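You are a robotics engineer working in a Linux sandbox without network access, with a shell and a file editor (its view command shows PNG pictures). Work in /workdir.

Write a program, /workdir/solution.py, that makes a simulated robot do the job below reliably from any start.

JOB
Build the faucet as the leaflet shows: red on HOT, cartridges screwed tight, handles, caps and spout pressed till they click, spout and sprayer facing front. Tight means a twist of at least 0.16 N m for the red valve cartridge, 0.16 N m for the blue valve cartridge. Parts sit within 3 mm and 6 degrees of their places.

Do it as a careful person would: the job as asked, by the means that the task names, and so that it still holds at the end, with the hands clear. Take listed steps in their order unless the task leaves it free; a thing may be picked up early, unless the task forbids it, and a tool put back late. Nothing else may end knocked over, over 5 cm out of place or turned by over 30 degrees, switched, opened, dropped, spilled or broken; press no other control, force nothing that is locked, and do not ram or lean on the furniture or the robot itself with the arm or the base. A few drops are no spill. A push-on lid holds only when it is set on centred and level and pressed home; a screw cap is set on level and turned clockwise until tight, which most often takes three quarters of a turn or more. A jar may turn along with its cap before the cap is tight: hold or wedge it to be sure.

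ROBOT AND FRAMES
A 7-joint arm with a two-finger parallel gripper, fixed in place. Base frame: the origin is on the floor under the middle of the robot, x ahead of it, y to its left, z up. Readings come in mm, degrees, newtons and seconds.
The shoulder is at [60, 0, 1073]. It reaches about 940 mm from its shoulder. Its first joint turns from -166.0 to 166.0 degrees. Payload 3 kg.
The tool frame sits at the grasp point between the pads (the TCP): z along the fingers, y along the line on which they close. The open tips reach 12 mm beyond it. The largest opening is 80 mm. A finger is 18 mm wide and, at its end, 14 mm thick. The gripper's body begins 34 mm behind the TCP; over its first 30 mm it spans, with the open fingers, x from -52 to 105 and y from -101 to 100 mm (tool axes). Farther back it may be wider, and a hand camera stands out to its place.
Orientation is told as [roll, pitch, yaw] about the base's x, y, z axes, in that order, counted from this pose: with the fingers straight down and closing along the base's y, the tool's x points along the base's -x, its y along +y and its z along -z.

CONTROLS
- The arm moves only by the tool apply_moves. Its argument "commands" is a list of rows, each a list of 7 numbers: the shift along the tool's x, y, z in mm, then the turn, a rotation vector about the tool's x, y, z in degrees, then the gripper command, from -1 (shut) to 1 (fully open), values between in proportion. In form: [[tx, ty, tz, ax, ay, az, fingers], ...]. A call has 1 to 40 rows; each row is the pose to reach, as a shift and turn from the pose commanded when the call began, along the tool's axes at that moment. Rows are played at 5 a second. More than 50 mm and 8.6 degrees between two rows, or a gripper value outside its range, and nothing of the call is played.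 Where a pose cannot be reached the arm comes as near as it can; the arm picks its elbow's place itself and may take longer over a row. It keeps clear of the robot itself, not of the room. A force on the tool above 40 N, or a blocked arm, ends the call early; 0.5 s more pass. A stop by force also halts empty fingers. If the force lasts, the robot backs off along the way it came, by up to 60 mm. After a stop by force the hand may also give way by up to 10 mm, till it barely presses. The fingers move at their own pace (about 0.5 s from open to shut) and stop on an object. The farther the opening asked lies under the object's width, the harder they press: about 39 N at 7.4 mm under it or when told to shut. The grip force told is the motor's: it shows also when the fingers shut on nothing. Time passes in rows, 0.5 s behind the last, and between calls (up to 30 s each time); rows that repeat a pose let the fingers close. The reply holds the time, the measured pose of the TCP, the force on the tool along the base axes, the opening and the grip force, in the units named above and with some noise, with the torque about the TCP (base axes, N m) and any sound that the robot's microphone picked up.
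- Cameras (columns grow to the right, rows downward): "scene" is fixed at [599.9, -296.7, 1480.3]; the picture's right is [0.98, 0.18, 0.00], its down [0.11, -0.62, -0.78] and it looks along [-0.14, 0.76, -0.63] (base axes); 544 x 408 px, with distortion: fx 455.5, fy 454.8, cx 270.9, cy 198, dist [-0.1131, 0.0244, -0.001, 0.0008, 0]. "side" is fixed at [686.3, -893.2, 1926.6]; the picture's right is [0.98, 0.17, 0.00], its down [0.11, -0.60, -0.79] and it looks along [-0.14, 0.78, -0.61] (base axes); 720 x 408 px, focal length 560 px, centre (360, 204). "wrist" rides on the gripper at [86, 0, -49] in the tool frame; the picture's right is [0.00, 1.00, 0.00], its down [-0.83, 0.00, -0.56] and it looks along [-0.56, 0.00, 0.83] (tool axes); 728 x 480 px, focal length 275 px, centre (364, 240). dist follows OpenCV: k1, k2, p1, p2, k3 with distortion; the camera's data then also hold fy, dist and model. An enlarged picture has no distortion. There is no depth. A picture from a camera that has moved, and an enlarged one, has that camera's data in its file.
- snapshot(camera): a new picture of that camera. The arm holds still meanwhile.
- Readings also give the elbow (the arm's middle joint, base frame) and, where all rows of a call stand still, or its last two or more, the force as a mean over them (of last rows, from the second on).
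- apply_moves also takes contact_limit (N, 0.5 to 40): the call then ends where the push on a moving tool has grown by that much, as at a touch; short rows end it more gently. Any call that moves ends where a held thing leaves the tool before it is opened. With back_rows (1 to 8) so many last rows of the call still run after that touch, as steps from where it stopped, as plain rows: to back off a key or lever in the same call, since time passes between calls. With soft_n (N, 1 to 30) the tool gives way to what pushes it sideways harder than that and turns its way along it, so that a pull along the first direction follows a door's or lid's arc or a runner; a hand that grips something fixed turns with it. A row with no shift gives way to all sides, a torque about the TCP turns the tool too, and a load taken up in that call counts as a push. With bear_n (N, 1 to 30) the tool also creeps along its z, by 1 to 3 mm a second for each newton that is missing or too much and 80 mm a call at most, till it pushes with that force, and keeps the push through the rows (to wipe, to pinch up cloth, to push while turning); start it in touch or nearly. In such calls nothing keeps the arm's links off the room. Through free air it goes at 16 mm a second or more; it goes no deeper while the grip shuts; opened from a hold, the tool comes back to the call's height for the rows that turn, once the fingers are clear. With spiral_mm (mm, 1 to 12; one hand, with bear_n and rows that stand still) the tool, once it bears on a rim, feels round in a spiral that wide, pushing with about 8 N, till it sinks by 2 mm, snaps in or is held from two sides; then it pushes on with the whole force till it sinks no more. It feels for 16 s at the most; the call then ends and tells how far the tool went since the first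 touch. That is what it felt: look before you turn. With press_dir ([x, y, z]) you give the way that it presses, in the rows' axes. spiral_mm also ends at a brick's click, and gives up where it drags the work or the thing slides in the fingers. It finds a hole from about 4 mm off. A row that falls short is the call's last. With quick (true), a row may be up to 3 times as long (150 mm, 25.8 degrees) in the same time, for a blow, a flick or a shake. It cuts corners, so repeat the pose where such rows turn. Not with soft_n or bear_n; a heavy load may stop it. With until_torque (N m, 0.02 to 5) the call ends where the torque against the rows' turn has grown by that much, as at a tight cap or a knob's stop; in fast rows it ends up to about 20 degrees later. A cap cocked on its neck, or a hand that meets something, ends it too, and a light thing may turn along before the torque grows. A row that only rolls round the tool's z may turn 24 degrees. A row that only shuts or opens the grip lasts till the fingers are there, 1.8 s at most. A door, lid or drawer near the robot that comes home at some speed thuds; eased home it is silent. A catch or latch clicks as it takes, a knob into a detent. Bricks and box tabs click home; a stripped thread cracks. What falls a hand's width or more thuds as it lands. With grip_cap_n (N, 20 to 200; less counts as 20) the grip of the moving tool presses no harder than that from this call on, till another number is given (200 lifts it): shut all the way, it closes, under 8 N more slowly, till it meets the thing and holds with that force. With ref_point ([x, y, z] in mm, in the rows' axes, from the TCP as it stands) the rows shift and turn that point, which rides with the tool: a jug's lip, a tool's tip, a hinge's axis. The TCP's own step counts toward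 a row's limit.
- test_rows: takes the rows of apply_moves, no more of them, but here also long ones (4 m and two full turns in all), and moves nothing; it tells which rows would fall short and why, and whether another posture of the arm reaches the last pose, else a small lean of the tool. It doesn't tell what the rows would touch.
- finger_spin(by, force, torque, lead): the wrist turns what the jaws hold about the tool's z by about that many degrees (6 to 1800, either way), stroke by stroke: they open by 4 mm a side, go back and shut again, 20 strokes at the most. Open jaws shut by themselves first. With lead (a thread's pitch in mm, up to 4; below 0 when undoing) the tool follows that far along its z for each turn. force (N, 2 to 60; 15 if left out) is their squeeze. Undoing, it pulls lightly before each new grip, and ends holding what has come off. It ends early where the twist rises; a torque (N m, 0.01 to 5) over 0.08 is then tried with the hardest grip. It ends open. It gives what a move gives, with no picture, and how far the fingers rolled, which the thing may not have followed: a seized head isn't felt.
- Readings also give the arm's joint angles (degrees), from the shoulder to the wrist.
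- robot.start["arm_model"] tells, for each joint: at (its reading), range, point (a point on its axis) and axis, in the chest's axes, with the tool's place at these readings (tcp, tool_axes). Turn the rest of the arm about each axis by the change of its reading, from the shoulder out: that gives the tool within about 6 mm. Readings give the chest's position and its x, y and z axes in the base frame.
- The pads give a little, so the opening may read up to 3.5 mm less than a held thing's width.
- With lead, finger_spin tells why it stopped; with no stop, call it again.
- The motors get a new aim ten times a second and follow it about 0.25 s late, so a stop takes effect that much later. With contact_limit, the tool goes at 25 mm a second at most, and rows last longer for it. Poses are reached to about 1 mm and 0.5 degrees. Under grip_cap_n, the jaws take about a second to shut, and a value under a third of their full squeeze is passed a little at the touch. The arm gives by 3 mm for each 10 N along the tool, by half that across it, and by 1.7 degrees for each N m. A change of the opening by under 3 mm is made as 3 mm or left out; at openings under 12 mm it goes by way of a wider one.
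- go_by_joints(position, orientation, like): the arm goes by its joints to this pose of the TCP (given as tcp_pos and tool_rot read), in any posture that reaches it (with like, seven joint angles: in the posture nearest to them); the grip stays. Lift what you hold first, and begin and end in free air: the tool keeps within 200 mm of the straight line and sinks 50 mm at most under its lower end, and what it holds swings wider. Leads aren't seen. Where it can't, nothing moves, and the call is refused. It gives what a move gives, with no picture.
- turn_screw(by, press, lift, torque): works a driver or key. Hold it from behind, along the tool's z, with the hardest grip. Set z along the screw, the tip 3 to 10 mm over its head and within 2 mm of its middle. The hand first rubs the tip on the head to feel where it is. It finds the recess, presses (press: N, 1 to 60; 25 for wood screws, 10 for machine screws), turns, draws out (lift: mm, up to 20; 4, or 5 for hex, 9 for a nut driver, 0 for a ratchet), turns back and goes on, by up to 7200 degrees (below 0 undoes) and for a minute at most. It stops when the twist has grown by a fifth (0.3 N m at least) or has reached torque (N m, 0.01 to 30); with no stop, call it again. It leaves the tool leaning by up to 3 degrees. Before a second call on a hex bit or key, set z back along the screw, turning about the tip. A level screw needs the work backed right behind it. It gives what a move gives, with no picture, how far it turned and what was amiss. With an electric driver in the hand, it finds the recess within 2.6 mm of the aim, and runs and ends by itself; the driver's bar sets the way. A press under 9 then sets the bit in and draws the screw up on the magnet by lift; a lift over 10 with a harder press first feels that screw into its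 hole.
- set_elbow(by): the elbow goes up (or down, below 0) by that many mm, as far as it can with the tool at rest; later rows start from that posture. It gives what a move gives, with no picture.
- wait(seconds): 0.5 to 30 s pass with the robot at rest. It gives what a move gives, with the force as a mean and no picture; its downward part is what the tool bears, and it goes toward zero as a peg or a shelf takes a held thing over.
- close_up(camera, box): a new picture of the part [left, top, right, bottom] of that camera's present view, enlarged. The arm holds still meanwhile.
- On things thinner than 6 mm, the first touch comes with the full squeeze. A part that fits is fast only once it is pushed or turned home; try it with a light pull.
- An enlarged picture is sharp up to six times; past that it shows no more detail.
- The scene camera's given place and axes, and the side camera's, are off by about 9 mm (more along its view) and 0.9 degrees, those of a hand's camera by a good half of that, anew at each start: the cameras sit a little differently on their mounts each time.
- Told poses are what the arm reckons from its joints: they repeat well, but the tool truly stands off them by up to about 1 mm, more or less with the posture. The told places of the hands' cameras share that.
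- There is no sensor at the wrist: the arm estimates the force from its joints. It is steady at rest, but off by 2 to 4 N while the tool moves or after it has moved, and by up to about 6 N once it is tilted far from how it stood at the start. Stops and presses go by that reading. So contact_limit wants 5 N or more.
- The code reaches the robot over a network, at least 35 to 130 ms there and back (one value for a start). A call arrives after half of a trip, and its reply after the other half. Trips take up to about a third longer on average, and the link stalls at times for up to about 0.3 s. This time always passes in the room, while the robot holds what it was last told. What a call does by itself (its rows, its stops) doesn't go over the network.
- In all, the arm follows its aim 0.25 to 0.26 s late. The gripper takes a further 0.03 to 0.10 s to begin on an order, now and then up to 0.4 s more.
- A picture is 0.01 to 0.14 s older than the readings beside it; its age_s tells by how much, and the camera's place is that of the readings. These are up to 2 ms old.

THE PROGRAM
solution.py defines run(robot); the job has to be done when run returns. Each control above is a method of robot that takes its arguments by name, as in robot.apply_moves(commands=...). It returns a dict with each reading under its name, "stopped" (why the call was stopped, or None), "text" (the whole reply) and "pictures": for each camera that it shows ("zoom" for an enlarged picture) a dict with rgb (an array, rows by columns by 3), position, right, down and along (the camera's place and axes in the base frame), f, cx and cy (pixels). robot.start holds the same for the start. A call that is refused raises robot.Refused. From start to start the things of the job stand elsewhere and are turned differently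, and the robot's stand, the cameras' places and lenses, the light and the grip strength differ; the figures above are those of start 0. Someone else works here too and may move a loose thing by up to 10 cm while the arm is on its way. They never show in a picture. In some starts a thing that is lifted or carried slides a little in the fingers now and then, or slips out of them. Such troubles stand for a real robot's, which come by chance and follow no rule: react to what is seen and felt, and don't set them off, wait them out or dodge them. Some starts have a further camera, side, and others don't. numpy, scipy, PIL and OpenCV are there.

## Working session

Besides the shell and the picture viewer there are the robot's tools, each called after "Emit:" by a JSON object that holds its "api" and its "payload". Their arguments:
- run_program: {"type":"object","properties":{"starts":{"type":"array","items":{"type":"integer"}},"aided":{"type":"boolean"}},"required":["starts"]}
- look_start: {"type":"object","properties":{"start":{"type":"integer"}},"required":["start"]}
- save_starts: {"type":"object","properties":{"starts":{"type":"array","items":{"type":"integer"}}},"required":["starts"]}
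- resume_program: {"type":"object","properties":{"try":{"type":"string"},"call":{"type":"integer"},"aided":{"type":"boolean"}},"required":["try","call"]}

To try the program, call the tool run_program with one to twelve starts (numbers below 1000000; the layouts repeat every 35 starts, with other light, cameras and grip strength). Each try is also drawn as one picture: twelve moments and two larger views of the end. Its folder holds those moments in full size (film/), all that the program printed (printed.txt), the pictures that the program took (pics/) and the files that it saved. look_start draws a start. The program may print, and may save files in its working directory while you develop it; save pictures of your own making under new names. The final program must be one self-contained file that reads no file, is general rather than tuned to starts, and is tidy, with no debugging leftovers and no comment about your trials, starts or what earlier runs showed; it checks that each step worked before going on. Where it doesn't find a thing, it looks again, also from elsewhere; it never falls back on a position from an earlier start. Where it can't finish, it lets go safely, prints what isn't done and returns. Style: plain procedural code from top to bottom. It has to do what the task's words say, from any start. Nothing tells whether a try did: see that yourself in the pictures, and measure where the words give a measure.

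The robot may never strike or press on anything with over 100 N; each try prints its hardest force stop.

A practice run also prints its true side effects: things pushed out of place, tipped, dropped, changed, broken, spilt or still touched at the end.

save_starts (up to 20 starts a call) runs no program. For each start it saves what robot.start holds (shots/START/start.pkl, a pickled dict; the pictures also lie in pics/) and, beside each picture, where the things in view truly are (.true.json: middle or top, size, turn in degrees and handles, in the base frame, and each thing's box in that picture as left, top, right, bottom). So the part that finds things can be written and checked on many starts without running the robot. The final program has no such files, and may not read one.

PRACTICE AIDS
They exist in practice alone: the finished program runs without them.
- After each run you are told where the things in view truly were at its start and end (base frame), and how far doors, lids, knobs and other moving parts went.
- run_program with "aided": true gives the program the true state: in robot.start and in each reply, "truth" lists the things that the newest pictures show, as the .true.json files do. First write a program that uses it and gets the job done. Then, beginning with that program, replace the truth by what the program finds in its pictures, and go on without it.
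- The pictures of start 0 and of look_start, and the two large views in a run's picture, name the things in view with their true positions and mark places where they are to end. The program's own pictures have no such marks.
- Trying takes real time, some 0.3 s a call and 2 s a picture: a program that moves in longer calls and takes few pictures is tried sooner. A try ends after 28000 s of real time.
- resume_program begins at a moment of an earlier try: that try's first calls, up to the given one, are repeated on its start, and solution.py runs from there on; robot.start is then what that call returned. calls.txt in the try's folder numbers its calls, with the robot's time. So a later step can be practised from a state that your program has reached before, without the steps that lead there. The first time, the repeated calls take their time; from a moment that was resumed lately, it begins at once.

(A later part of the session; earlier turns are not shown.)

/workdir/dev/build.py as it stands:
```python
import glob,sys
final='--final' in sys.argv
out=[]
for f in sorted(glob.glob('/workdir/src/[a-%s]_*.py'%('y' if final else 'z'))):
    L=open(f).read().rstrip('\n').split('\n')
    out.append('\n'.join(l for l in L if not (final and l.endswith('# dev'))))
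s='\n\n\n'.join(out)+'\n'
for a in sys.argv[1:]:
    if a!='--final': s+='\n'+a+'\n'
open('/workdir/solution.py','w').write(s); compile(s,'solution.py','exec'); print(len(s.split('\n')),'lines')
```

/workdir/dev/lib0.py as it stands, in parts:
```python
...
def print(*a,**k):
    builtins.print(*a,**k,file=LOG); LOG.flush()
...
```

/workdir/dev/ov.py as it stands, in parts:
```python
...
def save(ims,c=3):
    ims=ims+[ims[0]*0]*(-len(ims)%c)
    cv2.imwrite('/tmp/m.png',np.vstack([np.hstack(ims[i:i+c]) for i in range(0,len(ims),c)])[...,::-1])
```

```bash
cd /workdir && cat src/f_job.py
```

```text
# ---------------------------------------------------------------- handling parts

def locate(job, kind, x):
    """The loose part of a kind that is nearest to its place, freshly seen."""
    refuted = []
    for tries in range(11):
        if tries == 2:
            # A part that slipped out over its place may have fallen right onto it.
            job['things'].append(dict(kind=kind, pose=home_site(kind, job['body'], x)['pose'], score=0, rise=50))
        elif tries:
            survey(job, refuted[-2:] if tries % 3 != 1 else [])
        things = [thing for thing in job['things'] if thing['kind'] is kind]
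        place = point_of(job['body'], (x, 0, 0))
        thing = min(things, key=lambda each: np.linalg.norm(each['pose'][0] - place), default=None)
        if thing and not inspect(job, thing):
            job['things'] = [other for other in job['things'] if other is not thing]
            refuted.append(thing)
        elif thing:
            job['rear'] = max(REAR, point_of(chain(inverse(job['board']), thing['pose']), kind['skin'])[:, 1].max() + 8)
            foot = point_of(inverse(job['body']), thing['pose'][0])
            thing['on_body'] = np.hypot(foot[0] - x, foot[1]) < 8 and thing['pose'][1][2, 2] > 0.9
            thing['rise'] = max(kind['hover'] - foot[2], 12) if thing['on_body'] else 50
            return thing
    raise Lost(f"the {kind['name']} is not to be seen")


def in_stand(job, thing):
    place, rot = thing['pose']
    return not thing['kind']['round'] and rot[2, 2] > 0.98 and place[2] < job['board'][0][2] + 10


def spare_sites(job, kind, x, blocks):
    """Where a part can be left to be taken anew: on the board, and a tall one also turned at its place."""
    lying = stances_of(kind, 'lying')
    if not kind['round']:
        turned = [home_site(kind, job['body'], x, yaw) for yaw in range(30, 360, 30)]
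        return turned + board_sites(kind, job['board'], blocks, lying[::5])
    sites = board_sites(kind, job['board'], blocks, stances_of(kind, 'upright') + lying[:12:2])
    # A cap is so low that the leaning hand can turn it over only by letting it go a little over the board.
    return sites + [dict(site, pose=shifted(site['pose'], 16 * UP), cost=200) for site in sites if 'stubby' in kind]


def plan_direct(job, thing, x, blocks, whim=0):
    return plan_move(thing, [home_site(thing['kind'], job['body'], x)], blocks, whim)


def plan_step(job, thing, x, whim):
    """How to take a part to its place: at once, or else by way of a pose in which it is taken anew."""
    kind, rot, blocks = thing['kind'], thing['pose'][1], obstacles(job, [thing])
    plans = [plan_direct(job, thing, x, blocks, whim)]
    if plans[0]['cost'] > 140 + whim:
        sites = spare_sites(job, kind, x, blocks)
        upright = [dict(site, cost=100) for site in sites if site['pose'][1][2, 2] > 0.9]
        then = [home_site(kind, job['body'], x)] + upright[::2]
        plans.append(plan_move(thing, sites, blocks, whim, then))
        if in_stand(job, thing):
            plans.append(plan_swing(thing, blocks,
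                                    lambda pose: 30 + plan_direct(job, dict(thing, pose=pose), x, blocks)['cost']))
        elif min(plan['cost'] for plan in plans) > 500 and rot[2, 2] < 0.9:
            # A part that lies in a tight spot is lifted only a little, and may be left in the open just as it hangs.
            thing['rise'] = 15
            hanging = [(yawed(yaw) @ rot, -(kind['skin'] @ rot[2]).min()) for yaw in range(0, 360, 30)]
            sites += [dict(site, cost=100) for site in board_sites(kind, job['board'], blocks, hanging)]
            plans.append(plan_move(thing, sites, blocks, whim, then))
    return min(plans, key=lambda plan: plan['cost'])


def take(job, thing, grasp):
    """Grips a thing and lifts it. Gives False, with the hand free again, if it sits fast on the body."""
    kind = thing['kind']
    goal = chain(thing['pose'], grasp['pose'])
    set_fingers(job, grasp['width'] + 2 * GAP)
    travel(job, backed(goal, APPROACH))
    confirm(job, thing)
    go(job, backed(goal, 30), 8)
    go(job, goal, 4, contact_limit=9)
    confirm(job, thing)
    set_fingers(job, 0)
    if not (grasp['width'] - 5 if grasp['exact'] else 5) < job['reading']['grip_width'] < grasp['width'] + 5:
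        raise Trouble(f"the fingers did not close on the {kind['name']}")
    place, rot = chain(inverse(job['tool']), thing['pose'])
    if kind['round'] and grasp['exact']:
        level = swing(rot[:, 2], rot[:, 2] * [1, 0, 1])
        place, rot = level @ place * [1, 0, 1], level @ rot
    job['things'] = [other for other in job['things'] if other is not thing]
    job['held'] = dict(grasp, kind=kind, pose=(place, rot), score=0.6)
    if thing['on_body'] and play(job, line(job['tool'], shifted(job['tool'], 6 * UP), 0.6), contact_limit=9):
        release(job)
        return False
    go(job, shifted(goal, thing['rise'] * UP), 8)
    if grasp['exact']:
        measure_hold(job, [look(job, middle_of(in_hand(job)) - 8 * UP, kind['size'] + 16)])
    return True


def release(job):
    """Opens the fingers and draws them off the part."""
    thing = dict(in_hand(job), rise=50)
    job['held'] = None
    job['things'].append(thing)
    set_fingers(job, thing['width'] + 2 * GAP)
    go(job, backed(job['tool'], APPROACH), 10)


def placing(job, site, spins):
    """The best tool pose that has the held part at a site, with its cost; a round part may be spun about its axis."""
    kind, (place, rot) = job['held']['kind'], site['pose']
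    rots = [rot]
    if kind['round']:
        now = in_hand(job)['pose'][1]
        rots = [turn(spin * rot[:, 2]) @ swing(now[:, 2], rot[:, 2]) @ now for spin in spins]
    poses = [chain((place, each), inverse(job['held']['pose'])) for each in rots]
    places, rots = (np.array([pose[i] for pose in poses]) for i in (0, 1))
    costs = stop_costs(job['held']['width'], places, rots, site['hover'], obstacles(job))
    return poses[costs.argmin()], costs.min()


def bring(job, site, extra):
    """Carries the held part over a site, extra higher than it is aimed from; gives the tool pose for its rest there."""
    goal, cost = placing(job, site, range(0, 360, 5))
    log('   placing cost', np.round(cost), 'lean', round(angle_between(goal[1][:, 2], -UP)))  # dev
    if not np.isfinite(cost):
        raise Trouble(f"the {job['held']['kind']['name']} can't be put down as it is held")
    travel(job, shifted(goal, (site['hover'] + extra) * UP))
    return goal


def aim(job, site):
    """Lines the held part up over its place on the body by sight, and gives the tool pose at which it has slid down."""
    kind = job['held']['kind']
    on_body = chain(inverse(job['body']), site['pose'])
    for _ in range(6):
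        foot = in_hand(job)['pose'][0]
        views = [look(job, (middle_of(in_hand(job)) + foot) / 2 - 14 * UP, max(kind['size'] + 12, 46))]
        found = measure_site(job, behind(views[0], [in_hand(job)]), site['x']) or body_stays(job)
        if found:
            measure_hold(job, views + (scene_views(job, foot) if not kind['round'] else []))
        else:
            draw_back(job)
            survey(job)
        site['pose'] = chain(job['body'], on_body)
        goal, cost = placing(job, site, [0])
        hover = shifted(goal, site['hover'] * UP)
        distance, angle = apart(hover, job['tool'])
        log('   aim', round(distance, 1), round(angle, 1), np.round(cost))  # dev
        if not found or angle > 6 or not np.isfinite(cost):
            bring(job, site, 0)
        elif distance > 4:
            go(job, hover, 8)
        else:
            return goal
    raise Trouble(f"the {kind['name']} could not be lined up")


def body_stays(job):
    """Whether a whole view shows the body where it is thought to be."""
    pose, score = fit(assembly(job), job['body'], [behind(look(job), [in_hand(job)])], (1, 1, 0, 0, 0, 0.3), (4, 3, 2))
    log('   body stays', round(score, 2), np.round(apart(pose, job['body']), 1))  # dev
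    return score > 0.3 and max(apart(pose, job['body'])) < 2


def lower(job, goal, site, feel):
    """Lets the held part down till it touches, feels for the fit if told to, and tells whether it slid to its rest."""
    def height():
        return job['tool'][0][2] - goal[0][2]

    def sink():
        heights = [height()]
        while heights[-1] > -20:
            heights.append(heights[-1] - (1 if heights[-1] < 3 or heights[-1] > site['entry'] - 3 else 2.5))
        log('   miss', (point_of(job['tool'], job['held']['pose'][0]) - point_of(goal, job['held']['pose'][0]))[:2].round(1))  # dev
        play(job, [shifted(job['tool'], (each - heights[0]) * UP) for each in heights[1:]], contact_limit=6)
        log('   sunk to', round(height(), 1), 'of', round(site['entry'], 1))  # dev

    close_in(job, shifted(goal, (site['entry'] + 3) * UP), job['held']['pose'][0])
    sink()
    if feel and height() > max(site['entry'] - 3, 2.5):
        bear(job, 6, 3, spiral_mm=1.5 + feel)
        sink()
    for _ in range(3):
        if 2 < height() < site['entry'] - 3:
            bear(job, 9, 12, soft_n=4)
            log('   borne to', round(height(), 1))  # dev
    return height() < 2.5


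def put(job, site):
    """Sets the held part at a site, presses it home where it has to click, and lets go. Tells whether it clicked."""
    kind = job['held']['kind']
    if site['x'] is None:
        goal = bring(job, site, 0)
        play(job, line(job['tool'], shifted(goal, -5 * UP), 1.5), contact_limit=6)
        release(job)
        return False
    # The hand comes in high, as the part may have slid down in the fingers on the way.
    bring(job, site, 14)
    for tries in range(5):
        goal = aim(job, site)
        job['snaps'] = 0
        if lower(job, goal, site, tries + kind['round']):
            for force in (16, 24, 30, 30) if site['final'] and kind['joint'] == 'click' else ():
                if not job['snaps']:
                    bear(job, force, 10)
            release(job)
            return job['snaps'] > 0
        go(job, shifted(job['tool'], (goal[0][2] + site['hover'] - job['tool'][0][2]) * UP), 6)
    raise Trouble(f"the {kind['name']} would not go down")


def screw(job, kind, x):
    """Turns a cartridge that stands in its seat, and tells whether it took the torque twice running."""
    place = point_of(job['body'], kind['middle'] + [x, 0, kind['rest'] + 3])
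    goal = place, pointing(bearing_of(place))
    set_fingers(job, kind['width'] + 2 * GAP)
    travel(job, backed(goal, APPROACH))
    close_in(job, goal, np.zeros(3), contact_limit=9)
    tight = 0
    for _ in range(6):
        if tight < 2:
            stopped = call(job, 'finger_spin', by=1200, force=15, torque=0.25, lead=2)
            tight = tight + 1 if 'torque asked' in str(stopped) else 0
    job['opening'] = job['reading']['grip_width']
    go(job, backed(job['tool'], APPROACH), 10)
    return tight == 2


def make_room(job, thing, x):
    """Swings the spout round in its stand where that eases the way to a thing, and tells whether it did."""
    spout = next((other for other in job['things'] if other['kind'] is SPOUT and in_stand(job, other)), None)
    if spout is None or spout is thing:
        return False
    others = obstacles(job, [thing, spout])

    def hardship(pose):
        blocks = others + (blocks_of(SPOUT['shape'], pose) if pose else [])
        by_stages = 130 + min(take_costs(grip, thing, blocks).min() for grip in grips_of(thing['kind']))
        return min(plan_direct(job, thing, x, blocks)['cost'], by_stages)

    now = hardship(spout['pose'])
    if not hardship(None) < now - 80:
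        return False
    spout = locate(job, SPOUT, POST)
    if not any(other is thing for other in job['things']):
        return True
    blocks = obstacles(job, [spout])
    plan = plan_swing(spout, blocks, lambda pose: hardship(pose)
                      + 0.2 * min(plan_direct(job, dict(spout, pose=pose), POST, blocks)['cost'], 160))
    log('   room', now, plan['cost'])  # dev
    if plan['cost'] < now:
        swivel(job, spout, plan)
    return plan['cost'] < now


def swivel(job, thing, plan):
    """Swings a tall part round in its stand."""
    log('   SWING', thing['kind']['name'], plan['angle'], round(plan['cost']))  # dev
    thing['rise'] = SWING_RISE
    take(job, thing, plan['grasp'])
    follow(job, [swung(job['tool'], plan['pivot'], angle) for angle in np.linspace(0, plan['angle'], 40)])
    play(job, line(job['tool'], shifted(job['tool'], -(SWING_RISE + 4) * UP), 1), contact_limit=6)
    release(job)


def set_aside(job):
    """Puts the held part down where it does no harm; at the worst just as it hangs from the upright hand."""
    kind, (place, rot), blocks = job['held']['kind'], job['held']['pose'], obstacles(job)
    x = next(x for each, x in STEPS[len(job['built']):] + STEPS if each is kind)
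    height = max(point_of((place, rot), kind['skin'])[:, 2].max(), 15) - place[2]
    hanging = board_sites(kind, job['board'], blocks, [(pointing(yaw) @ rot, height) for yaw in range(0, 360, 45)])
    sites = spare_sites(job, kind, x, blocks) + [dict(site, cost=300) for site in hanging]
    put(job, min(sites, key=lambda site: site['cost'] + placing(job, site, range(0, 360, 15))[1]))


def draw_back(job):
    """Takes the hand up out of the kit, and from far out also in towards the robot."""
    if not job['held']:
        set_fingers(job, max(job['opening'], min(job['reading']['grip_width'] + 2 * GAP, 80)))
    for _ in range(4):
        place, rot = job['tool']
        height, radius = place[2] - job['board'][0][2], radius_of(place)
        if height > 110 and radius > 620:
            radius = max(radius - 25, 620)
        goal = at_bearing(bearing_of(place), radius, place[2] + 60), rot
        if height < 260 and np.isfinite(strain_of([goal], load_balls(job), [])[0]):
            go(job, goal, 12)


def recover(job):
    """After trouble: frees the hand and looks at the board anew."""
    draw_back(job)
    if job['held']:
        set_aside(job)
        draw_back(job)
    survey(job)


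def build(job, kind, x):
    """Does one step of the leaflet and checks it."""
    why, failures = None, 0
    for _ in range(12):
        try:
            if why:
                recover(job)
                why = None
            unwind(job)
            thing = locate(job, kind, x)
            plan = plan_step(job, thing, x, 10 * failures)
            if plan['cost'] > 160 and make_room(job, thing, x):
                continue
            if not np.isfinite(plan['cost']):
                raise Trouble(f"the hand has no way to move the {kind['name']}")
            if 'angle' in plan:
                swivel(job, thing, plan)
                continue
            log_plan(thing, plan)  # dev
            fast = put(job, plan['site']) if take(job, thing, plan['grasp']) else True
            if not plan['site']['final']:
                continue
            if kind['joint'] == 'thread':
                fast = (fast or seated(job, thing, x, kind['rest'])) and screw(job, kind, x)
            if (fast or kind['joint'] == 'loose') and seated(job, thing, x, kind['home']):
                job['things'].pop()
                job['built'].append((kind, x))
                return
            raise Trouble(f"the {kind['name']} is not home")
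        except Trouble as trouble:
            log('TROUBLE', trouble)  # dev
            why, failures = trouble, failures + 1
    raise why or Trouble(f"the {kind['name']} did not get to its place")


# ---------------------------------------------------------------- the job

def new_job(robot):
    job = dict(robot=robot, held=None, body=None, board=None, things=[], built=[], lenses={}, snaps=0, surveys=0,
               rear=REAR, opening=min(robot.start['grip_width'], 80))
    note(job, robot.start)
    for name in ('wrist', 'scene'):
        view = make_view(robot.start['pictures'][name], np.zeros(6))
        pose = view['place'], view['axes'].T
        job['lenses'][name] = dict(pose=chain(inverse(job['tool']), pose) if name == 'wrist' else pose, f=view['f'],
                                   middle=view['middle'], mount=view['mount'],
                                   frame=np.array(view['clear'].shape[::-1]))
    return job


def align_scene_camera(job):
    """Fits the scene camera's mount to the body as the hand camera has measured it."""
    view = look(job, point_of(job['body'], (0, 0, 45)), 170, 'scene')
    lens = job['lenses']['scene']
    fits = []
    for shift in [(x, y) for x in (0, -24, 24) for y in (0, -24, 24)]:
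        lens['mount'][:] = *shift, 0, 0, 0, 0
        score = fit(BODY, job['body'], [view], (0,) * 6, (18, 14, 10, 6, 4, 2),
                    mount_slack=(8, 8, 12, 0.9, 0.9, 0.9))[1]
        fits.append((score, lens['mount'].tolist()))
    lens['mount'][:] = max(fits)[1]
    log('scene', round(max(fits)[0], 2), lens['mount'].round(1))  # dev


def let_go(job):
    """Ends with nothing in the hand and the hand clear of the kit."""
    try:
        if job['held']:
            draw_back(job)
            set_aside(job)
    except Trouble:
        if job['held']:
            play(job, line(job['tool'], shifted(job['tool'], -300 * UP), 4), contact_limit=7)
            release(job)
    set_fingers(job, max(job['opening'], 40))
    travel(job, high_station(job))


def run(robot):
    job = new_job(robot)
    try:
        list_parts(job, first_look(job))
        align_scene_camera(job)
        for kind, x in STEPS:
            log('=====', kind['name'], x, job['reading']['clock'])  # dev
            build(job, kind, x)
    except (Trouble, Lost, robot.Refused) as why:
        print(f'Stopped: {why}. Not done:', ', '.join(kind['name'] for kind, _ in STEPS[len(job['built']):]))
    try:
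        let_go(job)
    except (Trouble, robot.Refused) as why:
        print(f'The hand could not be drawn clear: {why}.')
```

```bash
cd /workdir && ls runs/042_start112/pics | grep png | awk -F_ '$1>=375 && $1<=446' | paste - - - - - - - -; python3 - <<'E'
from PIL import Image, ImageDraw
import glob,os
def sheet(files,out,w=360,cols=4):
    ims=[]
    for f in files:
        im=Image.open(f).convert('RGB'); im.thumbnail((w,w*3//4)); d=ImageDraw.Draw(im); d.text((3,3),f.split('/')[1][4:]+' '+os.path.basename(f),fill='yellow'); ims.append(im)
    rows=(len(ims)+cols-1)//cols
    S=Image.new('RGB',(w*cols,w*3//4*rows))
    for i,im in enumerate(ims): S.paste(im,(i%cols*w,i//cols*(w*3//4)))
    S.save(out)
fs=sorted(glob.glob('runs/042_start112/pics/*.png'))
fs=[f for f in fs if 385<=int(os.path.basename(f)[:3])<=430]
sheet(fs[:16],'/tmp/s112.png')
fs=sorted(glob.glob('runs/042_start108/pics/*.png'))[-16:]
fs2=sorted(glob.glob('runs/042_start115/pics/*.png'))[-4:]
sheet(fs[:8]+fs[-4:]+fs2,'/tmp/s108.png')
E
```

```text
375_zoom.png	386_wrist.png	388_wrist.png	390_wrist.png	392_wrist.png	394_wrist.png	396_wrist.png	399_zoom.png
401_zoom.png	403_zoom.png	406_zoom.png	409_zoom.png	412_zoom.png	416_zoom.png	419_zoom.png	423_zoom.png
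432_wrist.png	434_wrist.png	436_wrist.png	438_wrist.png	440_wrist.png	442_wrist.png	444_zoom.png	446_zoom.png
```

View /tmp/s112.png

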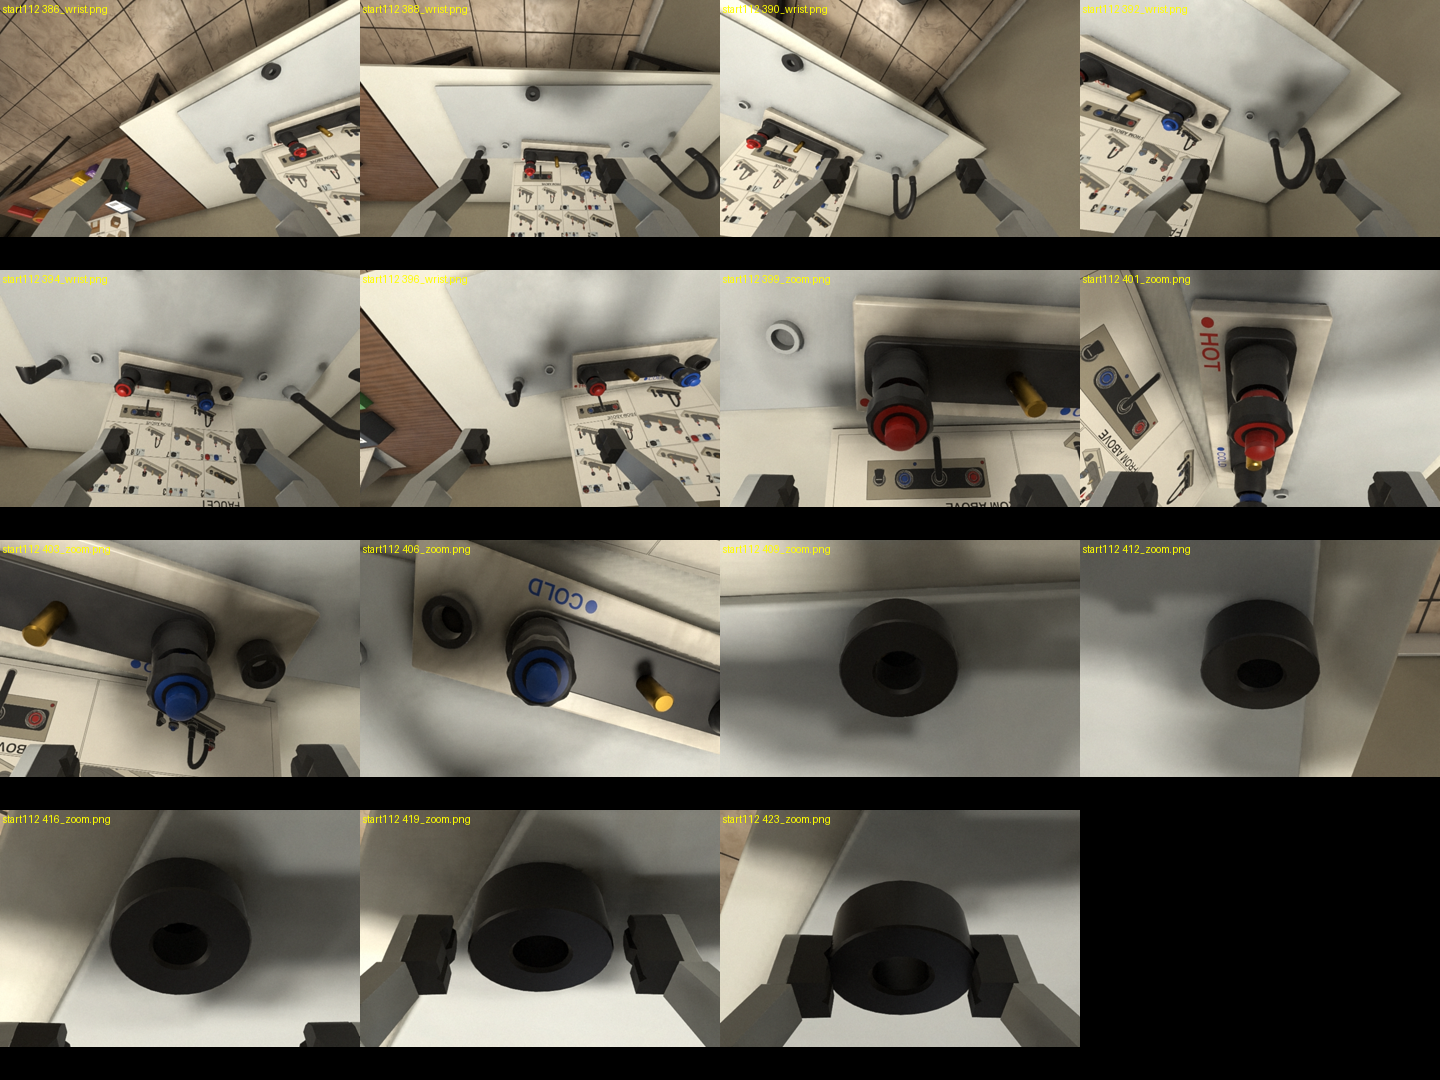

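View /tmp/s108.png

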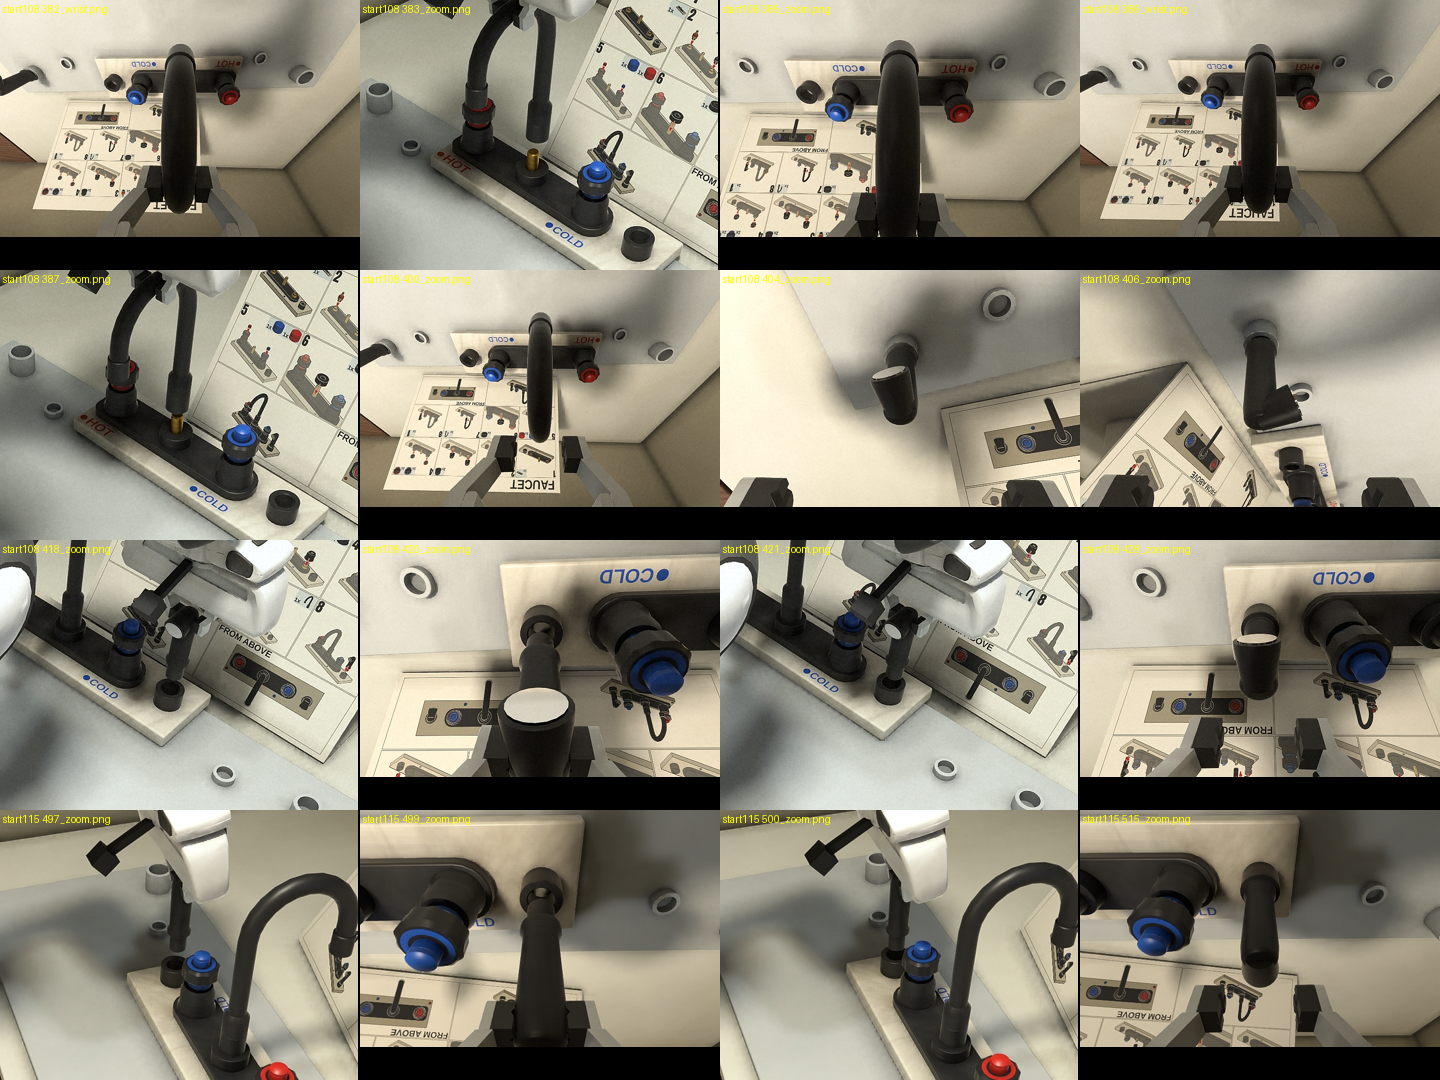

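```bash
cd /workdir && cp solution.py /tmp/solution_final_042.py && rm -rf /tmp/src_042 && cp -r src /tmp/src_042 && sed -n 355,391p runs/042_start112/calls.txt | cut -c1-170 | paste - - - ; cat src/d_move.py; python3 dev/build.py
```

```text
355 771.9 s snapshot	356 774.3 s apply_moves	357 774.4 s snapshot
358 788.3 s apply_moves	359 788.4 s close_up	360 792.4 s apply_moves
361 792.5 s close_up	362 796.3 s apply_moves	363 796.4 s close_up
364 801.2 s apply_moves	365 803.0 s apply_moves	366 803.1 s close_up
367 808.3 s apply_moves	368 811.3 s apply_moves	369 811.3 s close_up
370 815.3 s apply_moves	371 816.5 s set_elbow	372 816.5 s close_up
373 818.8 s apply_moves	374 824.1 s apply_moves	375 825.4 s apply_moves
376 825.5 s close_up	377 826.5 s apply_moves	378 828.6 s apply_moves
379 828.7 s close_up	380 830.4 s apply_moves	381 832.4 s apply_moves
382 832.5 s close_up	383 834.0 s apply_moves	384 835.2 s apply_moves
385 837.0 s apply_moves	386 838.8 s apply_moves	387 840.3 s apply_moves
388 841.7 s apply_moves	389 844.3 s apply_moves	390 845.5 s set_elbow
391 845.5 s snapshot		
# ---------------------------------------------------------------- moving the hand
# A job is a dict with the robot, its last readings and all that is known of the kit.

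def note(job, reply):
    """Keeps a reply's readings and counts the clicks that it heard."""
    rot = Rotation.from_euler('xyz', reply['tool_rot'], degrees=True).as_matrix() @ TOOL_DOWN
    job.update(reading=reply, tool=(np.array(reply['tcp_pos'], float), rot))
    sounds = [text for text in reply['text'].splitlines() if text.startswith('heard')]
    job['snaps'] += sum('snap' in sound or 'click' in sound for sound in sounds)


def call(job, control, **arguments):
    """Runs a control and tells why it stopped early, if it did."""
    reply = getattr(job['robot'], control)(**arguments)
    note(job, reply)
    log_call(job, control, arguments)  # dev
    if job['held'] and reply['grip_width'] < 3:
        name, job['held'] = job['held']['kind']['name'], None
        raise Trouble(f'the {name} slipped out of the fingers')
    return reply['stopped']


def play(job, poses, **options):
    """Moves the tool through poses, one a row, and tells why it stopped early, if it did."""
    while poses:
        rows = []
        for pose in poses[:40]:
            shift, rot = chain(inverse(job['tool']), pose)
            if np.linalg.norm(turn_of(rot)) > 150:
                break
            rows.append([*shift, *turn_of(rot), job['opening'] / 40 - 1])
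        stopped = call(job, 'apply_moves', commands=np.array(rows).tolist(), **options)
        if stopped or 'bear_n' in options:
            return stopped
        if 'out of reach' in job['reading']['text'] and max(apart(job['tool'], poses[len(rows) - 1])) > 3:
            raise Trouble('the arm fell short')
        poses = poses[len(rows):]
        poses = line(job['tool'], poses[0], 32) + poses[1:] if poses else []
    return None


def line(start, goal, step):
    """Poses along the straight line to goal, at most a step apart."""
    distance, angle = apart(start, goal)
    shift, twist = goal[0] - start[0], turn_of(start[1].T @ goal[1])
    shares = np.linspace(0, 1, 2 + int(max(distance / step, angle / 7.5)))[1:]
    return [(start[0] + share * shift, start[1] @ turn(share * twist)) for share in shares]


def follow(job, poses, **options):
    stopped = play(job, poses, **options)
    if stopped:
        raise Trouble(f'the hand was stopped: {stopped}')


def go(job, pose, step=15, **options):
    follow(job, line(job['tool'], pose, step), **options)


def close_in(job, goal, point, **options):
    """Comes down to goal, steering so that a point in the tool's frame comes in on its line.

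    A joint shows its play whenever it turns round, so the hand keeps sinking while it is steered.
    """
    go(job, shifted(goal, 18 * UP), 8, **options)
    for left in np.arange(12, -1, -1.5):
        miss = point_of(goal, point) - point_of(job['tool'], point)
        if left < 12 and np.hypot(*miss[:2]) < 0.35:
            return go(job, shifted(job['tool'], miss[2] * UP), 3, **options)
        go(job, shifted(job['tool'], miss * [0.6, 0.6, 1] + left * UP), 3, **options)
    return None


def set_fingers(job, opening):
    if opening != job['opening']:
        job['opening'] = opening
        play(job, [job['tool']] * 2)


def bear(job, force, rows, **options):
    """Pushes straight down with a force for a while, then eases off."""
    play(job, [job['tool']] * rows, bear_n=force, press_dir=(-job['tool'][1][2]).tolist(), **options)
    play(job, [shifted(job['tool'], 0.3 * (force - 3) * UP)] * 2)


def assembly(job):
    """The body's shape with all that is built on it."""
    return BODY + [piece for kind, x in job['built'] for piece in moved(kind['shape'], [x, 0, kind['home']])]


def obstacles(job, but=()):
    """All known blocks; the first four are the board, the table, the leaflet and the wall."""
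    blocks = board_blocks(job['board'], job['rear']) if job['board'] else []
    blocks += body_blocks(assembly(job), job['body']) if job['body'] else []
    return blocks + [each for thing in job['things'] if not any(thing is other for other in but)
                     for each in blocks_of(thing['kind']['shape'], thing['pose'])]


def load_balls(job):
    """Balls round the hand and what it holds, in the tool's frame."""
    if not job['held']:
        return hand_balls(job['opening'])
    points = point_of(job['held']['pose'], skin(job['held']['kind']['shape'], 3, 6, 25)[:, :3])
    return np.vstack([hand_balls(job['reading']['grip_width']), np.c_[points, np.full(len(points), 4)]])


def raise_elbow(job):
    """Brings the elbow back over the line from the shoulder to the wrist, where the planning expects it."""
    wrist = postures(job['tool'][0][None], job['tool'][1][None])[0][0, 0]
    aside = (job['reading']['elbow'] - SHOULDER) @ unit(np.cross(UP, wrist - SHOULDER))
    log('   elbow aside', round(aside)) if abs(aside) > 60 else 0  # dev
    if abs(aside) > 60:
        call(job, 'set_elbow', by=150)


def travel(job, goal):
    """Takes the hand to a pose by a way that keeps clear of all that is known."""
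    roll = job['reading']['joint angles'][6]
    follow(job, plan_route(job['tool'], roll, goal, load_balls(job), obstacles(job), bool(job['held'])))
    raise_elbow(job)


def high_station(job):
    bearing = bearing_of(job['tool'][0])
    return at_bearing(bearing, 500, 1120), pointing(bearing)


def unwind(job):
    """Takes the arm back to its usual posture if its first and third joints have wound up against each other."""
    if abs(job['reading']['joint angles'][2]) > 75:
        travel(job, high_station(job))
        bearing = bearing_of(job['tool'][0])
        with suppress(job['robot'].Refused):
            call(job, 'go_by_joints', position=job['tool'][0].tolist(), orientation=[0, 0, bearing],
                 like=[bearing, 0, 0, 120, 0, 60, 0])
1880 lines
```

Emit:
{"api": "run_program", "payload": {"starts": [112]}}

```text
start 112: the program ran to its end; ended at 1077 s after 505 calls; force stops 0; side effects: none; picture: runs/043_start112/film.png
truly, at the start (base frame, mm): faucet body middle [521.0, 623.0, 792.0], turned 131.0 degrees; valve cover middle [254.0, 493.0, 770.0], turned -94.0 degrees; valve cover middle [343.0, 377.0, 765.0], turned -105.0 degrees; spout collar middle [427.0, 348.0, 761.0], turned 8.0 degrees; side sprayer middle [747.0, 372.0, 808.0], turned -43.0 degrees; red valve cartridge middle [317.0, 762.0, 778.0], turned -43.0 degrees; red ringed handle middle [214.0, 632.0, 771.0], turned -43.0 degrees; red index cap middle [291.0, 559.0, 759.0], turned -43.0 degrees; blue valve cartridge middle [654.0, 460.0, 766.0], turned 139.0 degrees; blue ringed handle middle [538.0, 337.0, 771.0], turned 30.0 degrees; blue index cap middle [481.0, 385.0, 759.0], turned 166.0 degrees; gooseneck spout middle [222.0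, 823.0, 860.0], turned -44.0 degrees; gray kit board middle [436.0, 539.0, 763.0], turned -43.0 degrees
truly, at the end (base frame, mm): faucet body middle [521.0, 623.0, 792.0], turned 131.0 degrees; valve cover middle [479.0, 672.0, 806.0], turned 26.0 degrees; valve cover middle [610.0, 520.0, 806.0], turned 153.0 degrees; spout collar middle [544.0, 596.0, 797.0], turned 134.0 degrees; side sprayer middle [436.0, 734.0, 830.0], turned 131.0 degrees; red valve cartridge middle [609.0, 520.0, 815.0], turned -103.0 degrees; red ringed handle middle [609.0, 520.0, 844.0], turned -79.0 degrees; red index cap middle [609.0, 520.0, 863.0], turned -73.0 degrees; blue valve cartridge middle [479.0, 672.0, 815.0], turned 107.0 degrees; blue ringed handle middle [479.0, 672.0, 844.0], turned -161.0 degrees; blue index cap middle [479.0, 672.0, 863.0], turned 91.0 degrees; gooseneck spout middle [587.0, 633.0, 916.0], turned 130.0 degrees; gray kit board middle [437.0, 539.0, 763.0], turned -43.0 degrees
```

```bash
cd /workdir && grep -n "TROUBLE\|=====" runs/043_start112/log.txt | cut -c1-150; awk '/===== spout collar/{f=1} f{print; n++} n>45{exit}' runs/043_start112/log.txt | cut -c1-210; cat dev/resume.py | head -40; sed -n '/^def plan_route/,/^def [a-z_]*(.*):$/p' src/c_plan.py | head -90
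```

```text
39:===== red cartridge -135 57.8
83:===== blue cartridge 65 211.5
186:===== valve cover -135 474.5
234:===== valve cover 65 523.9
275:===== red handle -135 571.0
321:===== blue handle 65 632.3
330:TROUBLE the blue handle is no longer where it was seen
390:===== red cap -135 726.1
435:===== blue cap 65 773.2
475:===== spout collar -35 809.0
512:===== spout -35 852.5
597:===== sprayer 140 961.9
===== spout collar -35 809.0
      . apply 2  t 810.4 [475.1, 667.8, 916.3] F [0.3, -0.6, 0.1] w 79.9 j [57 51  1 65 -1 59  1] [ 0 59  0]  
      . apply 16  t 814.2 [427.0, 347.9, 837.0] F [0.7, 1.7, 0.6] w 79.9 j [ 48  17  -4 136   3  26  -2] [ 0 26  0]  
      . apply 18  t 818.5 [440.8, 333.3, 833.3] F [1.2, -0.7, -0.2] w 79.9 j [  15   20   23  135   14   29 -109] [ -29   32 -119]  
   v082_inspect.jpg spout collar score 0.73 foot [426.4 348.6 750.5] tilt 0.0 [ 0. -0.  1.]
   PLAN spout collar cost 56 grip [ 0.   0.  19.5] w44 lean 0 final
      . apply 2  t 821.0 [440.8, 333.3, 833.4] F [1.2, -0.7, -0.2] w 56.0 j [  15   20   23  135   14   29 -109] [ -29   32 -119]  
      . apply 22  t 826.0 [428.4, 346.9, 833.4] F [1.5, -1.1, 0.2] w 56.0 j [ 54  18 -10 136  11  27  45] [-4 26 50]  
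      . apply 4  t 827.4 [426.5, 348.6, 815.1] F [0.2, -0.3, 1.3] w 56.0 j [ 58  21 -14 135  13  25  66] [-1 24 74]  
   v083_confirm.jpg spout collar score 0.90 foot [427.  347.9 749.8] tilt 0.6 True
      . apply 2  t 828.5 [426.2, 348.7, 799.9] F [0.5, 0.2, 0.3] w 56.0 j [ 60  24 -14 135  15  22  65] [ 1 22 76]  
      . apply 8 {'contact_limit': 9} t 830.7 [426.3, 348.6, 770.1] F [0.3, -0.4, 0.8] w 56.0 j [ 58  28 -12 134  17  19  63] [ 1 18 76]  
   v084_confirm.jpg spout collar score 0.94 foot [427.6 347.9 750. ] tilt 0.4 True
      . apply 2  t 832.0 [426.4, 348.7, 770.1] F [0.6, -0.5, 0.9] w 43.2 j [ 58  28 -12 134  17  19  63] [ 1 18 76]  
      . apply 7  t 834.0 [426.7, 348.2, 820.1] F [0.0, -0.8, -1.8] w 43.2 j [ 60  20 -15 136  14  25  65] [-1 24 74]  
   hold moved [0.9 1. ]
   v085_hold.jpg spout collar score 1.00 foot [427.2 347.9 800.1] tilt 1.7
   placing cost 22.0 lean 1
      . apply 20  t 838.8 [543.4, 595.6, 878.5] F [0.1, -0.6, -0.7] w 43.2 j [ 47  53   6  67  -5  60 -40] [ -1  60 -43]  
   site moved [-1.06  0.26  0.  ] 0.47
   hold moved [1.4 0.6]
   v087_hold.jpg spout collar score 0.71 foot [543.  597.9 857.9] tilt 0.4
   aim 13.4 0.4 20.0
      . apply 2  t 839.9 [542.2, 595.6, 865.5] F [0.5, 0.7, -0.1] w 43.2 j [ 47  54   6  67  -5  59 -41] [ -1  59 -43]  
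   site moved [0.42 0.21 0.  ] 0.32
   hold moved [0.8 0.5]
   v089_hold.jpg spout collar score 0.73 foot [542.2 597.4 845.2] tilt 0.5
   aim 1.4 0.5 21.0
      . apply 1  t 840.8 [543.2, 595.3, 870.5] F [1.8, -0.4, -1.0] w 43.2 j [ 47  53   6  66  -5  60 -41] [  0  60 -43]  
      . apply 2  t 841.8 [543.4, 595.6, 866.0] F [0.7, -0.9, -0.6] w 43.2 j [ 47  54   6  66  -5  59 -41] [  0  59 -43]  
      . apply 5  t 843.4 [543.5, 595.6, 853.2] F [0.9, 0.0, -0.3] w 43.2 j [ 47  55   6  66  -5  58 -41] [  0  58 -43]  
   miss [ 0.2 -0. ]
      . apply 40 {'contact_limit': 6} t 849.8 [544.0, 595.8, 806.4] F [0.0, -0.8, 0.6] w 43.2 j [ 47  60   6  65  -6  55 -40] [  0  55 -43] stopped in row 29: the force on the tool changed by as much as was ask
   sunk to -0.6 of 43.5
      . apply 2  t 851.0 [544.0, 595.8, 806.3] F [0.3, -0.7, 0.0] w 56.2 j [ 47  60   6  65  -6  55 -40] [  0  55 -43]  
      . apply 5  t 852.5 [543.7, 594.9, 851.4] F [1.8, 0.2, -1.7] w 56.2 j [ 47  55   6  66  -6  58 -40] [  0  58 -43]  
   v090_seated.jpg spout collar score 0.55 foot [543.8 597.7 784.9] tilt 0.1 [ 0.1 -0.6 -1.8] [ 0.1 -0.1  0. ]
===== spout -35 852.5
      . apply 2  t 853.8 [543.7, 594.9, 851.2] F [1.8, 0.2, -1.6] w 79.9 j [ 47  55   6  66  -6  58 -40] [  0  58 -43]  
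      . apply 19  t 858.5 [206.4, 702.8, 1061.7] F [0.2, -1.2, -2.0] w 79.9 j [67 23 13 93 -7 50  4] [ 0 49  0]  
      . apply 9  t 860.9 [275.9, 706.4, 1061.4] F [-0.3, -1.5, 0.2] w 79.9 j [ 55  30  20  84  -1  55 -36] [-11  56 -43]  
   v091_inspect.jpg spout score 0.81 foot [265.2 866.4 750.2] tilt 2.3 [-0.03 -0.03  1.  ]
   PLAN spout cost 75 grip [  0.  -80.5 205.6] w21 lean 17 stage [543. 597. 806.] [   0.    0. -109.]
      . apply 2  t 878.9 [276.0, 706.4, 1061.3] F [-0.3, -1.6, 0.3] w 33.1 j [ 55  30  20  84  -1  55 -36] [-11  56 -43]  
      . apply 15  t 882.5 [193.3, 793.9, 994.9] F [0.7, -2.4, 1.0] w 33.1 j [ 81  45   2  66 -15  56  44] [13 55 43]  
   v092_confirm.jpg spout score 0.94 foot [263.5 866.6 750.4] tilt 1.9 True
# usage: resume.py RUN STATE  -> prints code that restores the job's knowledge
import sys,pickle,glob,numpy as np
run,n=sys.argv[1],int(sys.argv[2]); s=pickle.load(open('/workdir/runs/%s/state%03d.pkl'%(run,n),'rb'))
L=open('/workdir/runs/%s/log.txt'%run).read().split('\n')
m=lambda k:[float(x) for x in [l for l in L if l.startswith(k)][-1].split('[')[-1].split(']')[0].split()]
P=lambda p:'(np.array(%s), np.array(%s))'%(p[0].tolist(),p[1].tolist())
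print('''def restored(robot):
    robot.start['pictures'] = {name: robot.snapshot(camera=name)['pictures'][name] for name in ('wrist', 'scene')}
    job = new_job(robot); K = {k['name']: k for k, _ in STEPS}
    job.update(body=%s, board=%s, rear=%s, built=STEPS[:%d], surveys=1)
    job['things'] = [%s]
    job['lenses']['wrist']['mount'][:] = %s; job['lenses']['scene']['mount'][:] = %s
    return job
'''%(P(s['body']),P(s['board']),float(s['rear']),s['built'],', '.join('dict(kind=K[%r], pose=%s, score=0.7, rise=50)'%(t['kind'],P(t['pose'])) for t in s['things']),m('calibrate'),m('scene')))
def plan_route(start, roll, goal, balls, blocks, loaded):
    """Tool poses from start to goal that keep clear of the blocks."""
    ends = [coordinates(start, roll), coordinates(goal, postures(goal[0][None], goal[1][None])[4][0])]
    stations = (best_way(ends, ends, balls, blocks, loaded)
                or best_way(ends, [way_out(end, balls, blocks) for end in ends], balls, blocks, loaded))
    if not stations:
        raise Trouble('there is no clear way for the hand')
    return through(stations, 32)
```

```bash
cd /workdir && cat > solution.py <<'E'
from PIL import Image
def run(robot):
    print(robot.start['text'])
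    for i in range(3):
        r = robot.snapshot(camera='wrist')
        Image.fromarray(r['pictures']['wrist']['rgb']).save(f'own_{i}.png')
        print(robot.wait(seconds=0.5)['text'][:400])
E
sed -n '/^def coordinates/,/^def plan_route/p' src/c_plan.py
```

```text
def coordinates(pose, roll):
    """A tool pose as position, yaw and lean, with the yaw wound as the wrist's roll has it."""
    lean = swing(-UP, pose[1][:, 2])
    yaw = turn_of(lean.T @ pose[1] @ TOOL_DOWN)[2]
    near = bearing_of(pose[0]) - roll
    return np.r_[pose[0], (yaw - near + 180) % 360 - 180 + near, turn_of(lean)]


def through(stations, step):
    """Tool poses along straight lines through stations, given as coordinates."""
    poses = []
    for a, b in zip(stations, stations[1:]):
        distance, angle = np.linalg.norm((b - a)[:3]), abs(b - a)[3] + np.linalg.norm((b - a)[4:])
        count = int(np.ceil(max(distance / step, angle / 7.5)))
        poses += [(q[:3], turn(q[4:]) @ pointing(q[3])) for q in np.linspace(a, b, count + 1)[1:]]
    return poses


def way_out(station, balls, blocks):
    """A station beside the given one, or that itself, from which the hand can rise freely."""
    def hardship(side):
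        over = np.r_[side[:2], side[2] + 60, side[3:]]
        top = np.r_[at_bearing(bearing_of(side), min(radius_of(side), 680), side[2] + 210), side[3:]]
        return strain_of(through([station, side, over, top], 12), balls, blocks).max()

    steps = [np.r_[yawed(angle) @ [length, 0, 15], 0, 0, 0, 0]
             for length in (35, 70, 110) for angle in range(0, 360, 45)]
    return min([station] + [station + step for step in steps], key=hardship)


def best_way(ends, inner, balls, blocks, loaded):
    """The stations of a clear way between the ends that rises from the inner stations, low and short where that can be.

    With a load, ways that lead high or towards the table's edge cost more, since the load might fall.
    """
    far = max(radius_of(q) for q in inner)
    radii = [far] + [radius for radius in (720, 680, 610, 540, 495, 450) if radius < far]
    ways = [(0.05 * rise + 0.02 * (far - radius) + loaded * (rise ** 2 + (far - radius) ** 2) / 1500, rise, radius)
            for rise in (0, 35, 80, 140, 210, 290) for radius in radii]
    best = np.inf, None
    for detour, rise, radius in sorted(ways):
        if detour < best[0]:
            height = max(inner[0][2], inner[1][2]) + rise
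            raised = [np.r_[q[:2], height, q[3:]] for q in inner]
            drawn = [np.r_[at_bearing(bearing_of(q), min(radius_of(q), radius), height), q[3:]] for q in inner]
            for middle in ([raised[0], *drawn, raised[1]], drawn):
                stations = [ends[0], inner[0], *middle, inner[1], ends[1]]
                poses = through(stations, 18)
                cost = strain_of(poses[1:] + poses[-1:], balls, blocks) if poses else np.zeros(1)
                best = min(best, (cost.max() + 0.1 * cost.sum() + detour, stations), key=lambda each: each[0])
    return best[1]


def plan_route(start, roll, goal, balls, blocks, loaded):
```

Emit:
{"api": "resume_program", "payload": {"try": "042_start112", "call": 383}}

```text
start 112: the program ran to its end; ended at 838 s after 6 calls; force stops 0; side effects: wj tap ring on the floor; picture: runs/044_start112/film.png
truly, at the start (base frame, mm): faucet body middle [521.0, 623.0, 792.0], turned 131.0 degrees; valve cover middle [254.0, 493.0, 770.0], turned -94.0 degrees; valve cover middle [343.0, 377.0, 765.0], turned -105.0 degrees; spout collar middle [427.0, 348.0, 761.0], turned 8.0 degrees; side sprayer middle [747.0, 372.0, 808.0], turned -43.0 degrees; red valve cartridge middle [317.0, 762.0, 778.0], turned -43.0 degrees; red ringed handle middle [214.0, 632.0, 771.0], turned -43.0 degrees; red index cap middle [291.0, 559.0, 759.0], turned -43.0 degrees; blue valve cartridge middle [654.0, 460.0, 766.0], turned 139.0 degrees; blue ringed handle middle [538.0, 337.0, 771.0], turned 30.0 degrees; blue index cap middle [481.0, 385.0, 759.0], turned 166.0 degrees; gooseneck spout middle [222.0, 823.0, 860.0], turned -44.0 degrees; gray kit board middle [436.0, 539.0, 763.0], turned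 -43.0 degrees
truly, at the end (base frame, mm): faucet body middle [521.0, 623.0, 792.0], turned 131.0 degrees; valve cover middle [480.0, 672.0, 806.0], turned 26.0 degrees; valve cover middle [608.0, 520.0, 806.0], turned 169.0 degrees; spout collar middle [222.0, 559.0, 9.0], turned 47.0 degrees; side sprayer middle [747.0, 372.0, 808.0], turned -43.0 degrees; red valve cartridge middle [609.0, 520.0, 815.0], turned -103.0 degrees; red ringed handle middle [609.0, 520.0, 844.0], turned -78.0 degrees; red index cap middle [609.0, 520.0, 863.0], turned -69.0 degrees; blue valve cartridge middle [479.0, 672.0, 815.0], turned 112.0 degrees; blue ringed handle middle [479.0, 672.0, 844.0], turned -19.0 degrees; blue index cap middle [479.0, 672.0, 863.0], turned 89.0 degrees; gooseneck spout middle [222.0, 823.0, 860.0], turned -44.0 degrees; gray kit board middle [436.0, 539.0, 763.0], turned -43.0 degrees; faucet leaflet middle [653.0, 748.0, 873.0], turned -44.0 degrees
clock: 834.0
tcp_pos: [435.3, 367.3, 879.6]
tool_rot: [-0.1, -0.1, -8.0]
contact_force: [0.0, -1.4, -0.1]
torque: [-0.01, -0.24, 0.11]
grip_width: 0.0
finger_force: 21.1
joint angles: [53.2, 14.0, -8.6, 132.5, 3.5, 33.8, 50.0]
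elbow: [162.8, 116.9, 1360.1]
joints allow a turn about the tool's z of: [70.0, -270.0]
chest position: [0.0, 0.1, 1073.1]
chest axes: [[1.0, 0.0, 0.0], [0.0, 1.0, 0.0], [0.0, 0.0, 1.0]]
stopped in row 5: the held thing left the tool; the commanded pose is now the measured one
clock: 835.4
tcp_pos: [435.3, 367.3, 879.6]
tool_rot: [0.0, -0.2, -8.2]
contact_force: [0.3, -1.4, 0.0]
mean force: [0.24, -1.42, 0.0]
torque: [-0.01, -0.22, 0.11]
grip_width: 0.0
finger_force: 20.7
joint angles: [53.3, 13.9, -8.6, 132.6, 3.5, 33.6, 50.1]
elbow: [162.8, 116.9, 1360.1]
chest position: [0.0, 0.1, 1073.1]
chest axes: [[1.0, 0.0, 0.0], [0.0, 1.0, 0.0], [0.0, 0.0, 1.0]]
heard: thud
clock: 836.7
tcp_pos: [435.3, 367.3, 879.5]
tool_rot: [0.0, -0.2, -8.2]
contact_force: [0.2, -1.5, 0.0]
mean force: [0.25, -1.45, 0.03]
torque: [-0.01, -0.22, 0.11]
grip_width: 0.0
finger_force: 21.1
joint angles: [53.3, 13.9, -8.6, 132.6, 3.5, 33.6, 50.1]
elbow: [162.8, 116.9, 1360.1]
chest position: [0.0, 0.1, 1073.1]
chest axes: [[1.0, 0.0, 0.0], [0.0, 1.0, 0.0], [0.0, 0.0, 1.0]]
clock: 838.1
tcp_pos: [435.3, 367.3, 879.5]
tool_rot: [0.0, -0.2, -8.2]
contact_force: [0.2, -1.4, 0.0]
mean force: [0.23, -1.45, 0.04]
torque: [-0.02, -0.22, 0.12]
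grip_width: 0.0
finger_force: 20.6
joint angles: [53.3, 13.9, -8.6, 132.6, 3.5, 33.6, 50.1]
elbow: [162.8, 116.9, 1360.1]
chest position: [0.0, 0.1, 1073.1]
chest axes: [[1.0, 0.0, 0.0], [0.0, 1.0, 0.0], [0.0, 0.0, 1.0]]
```

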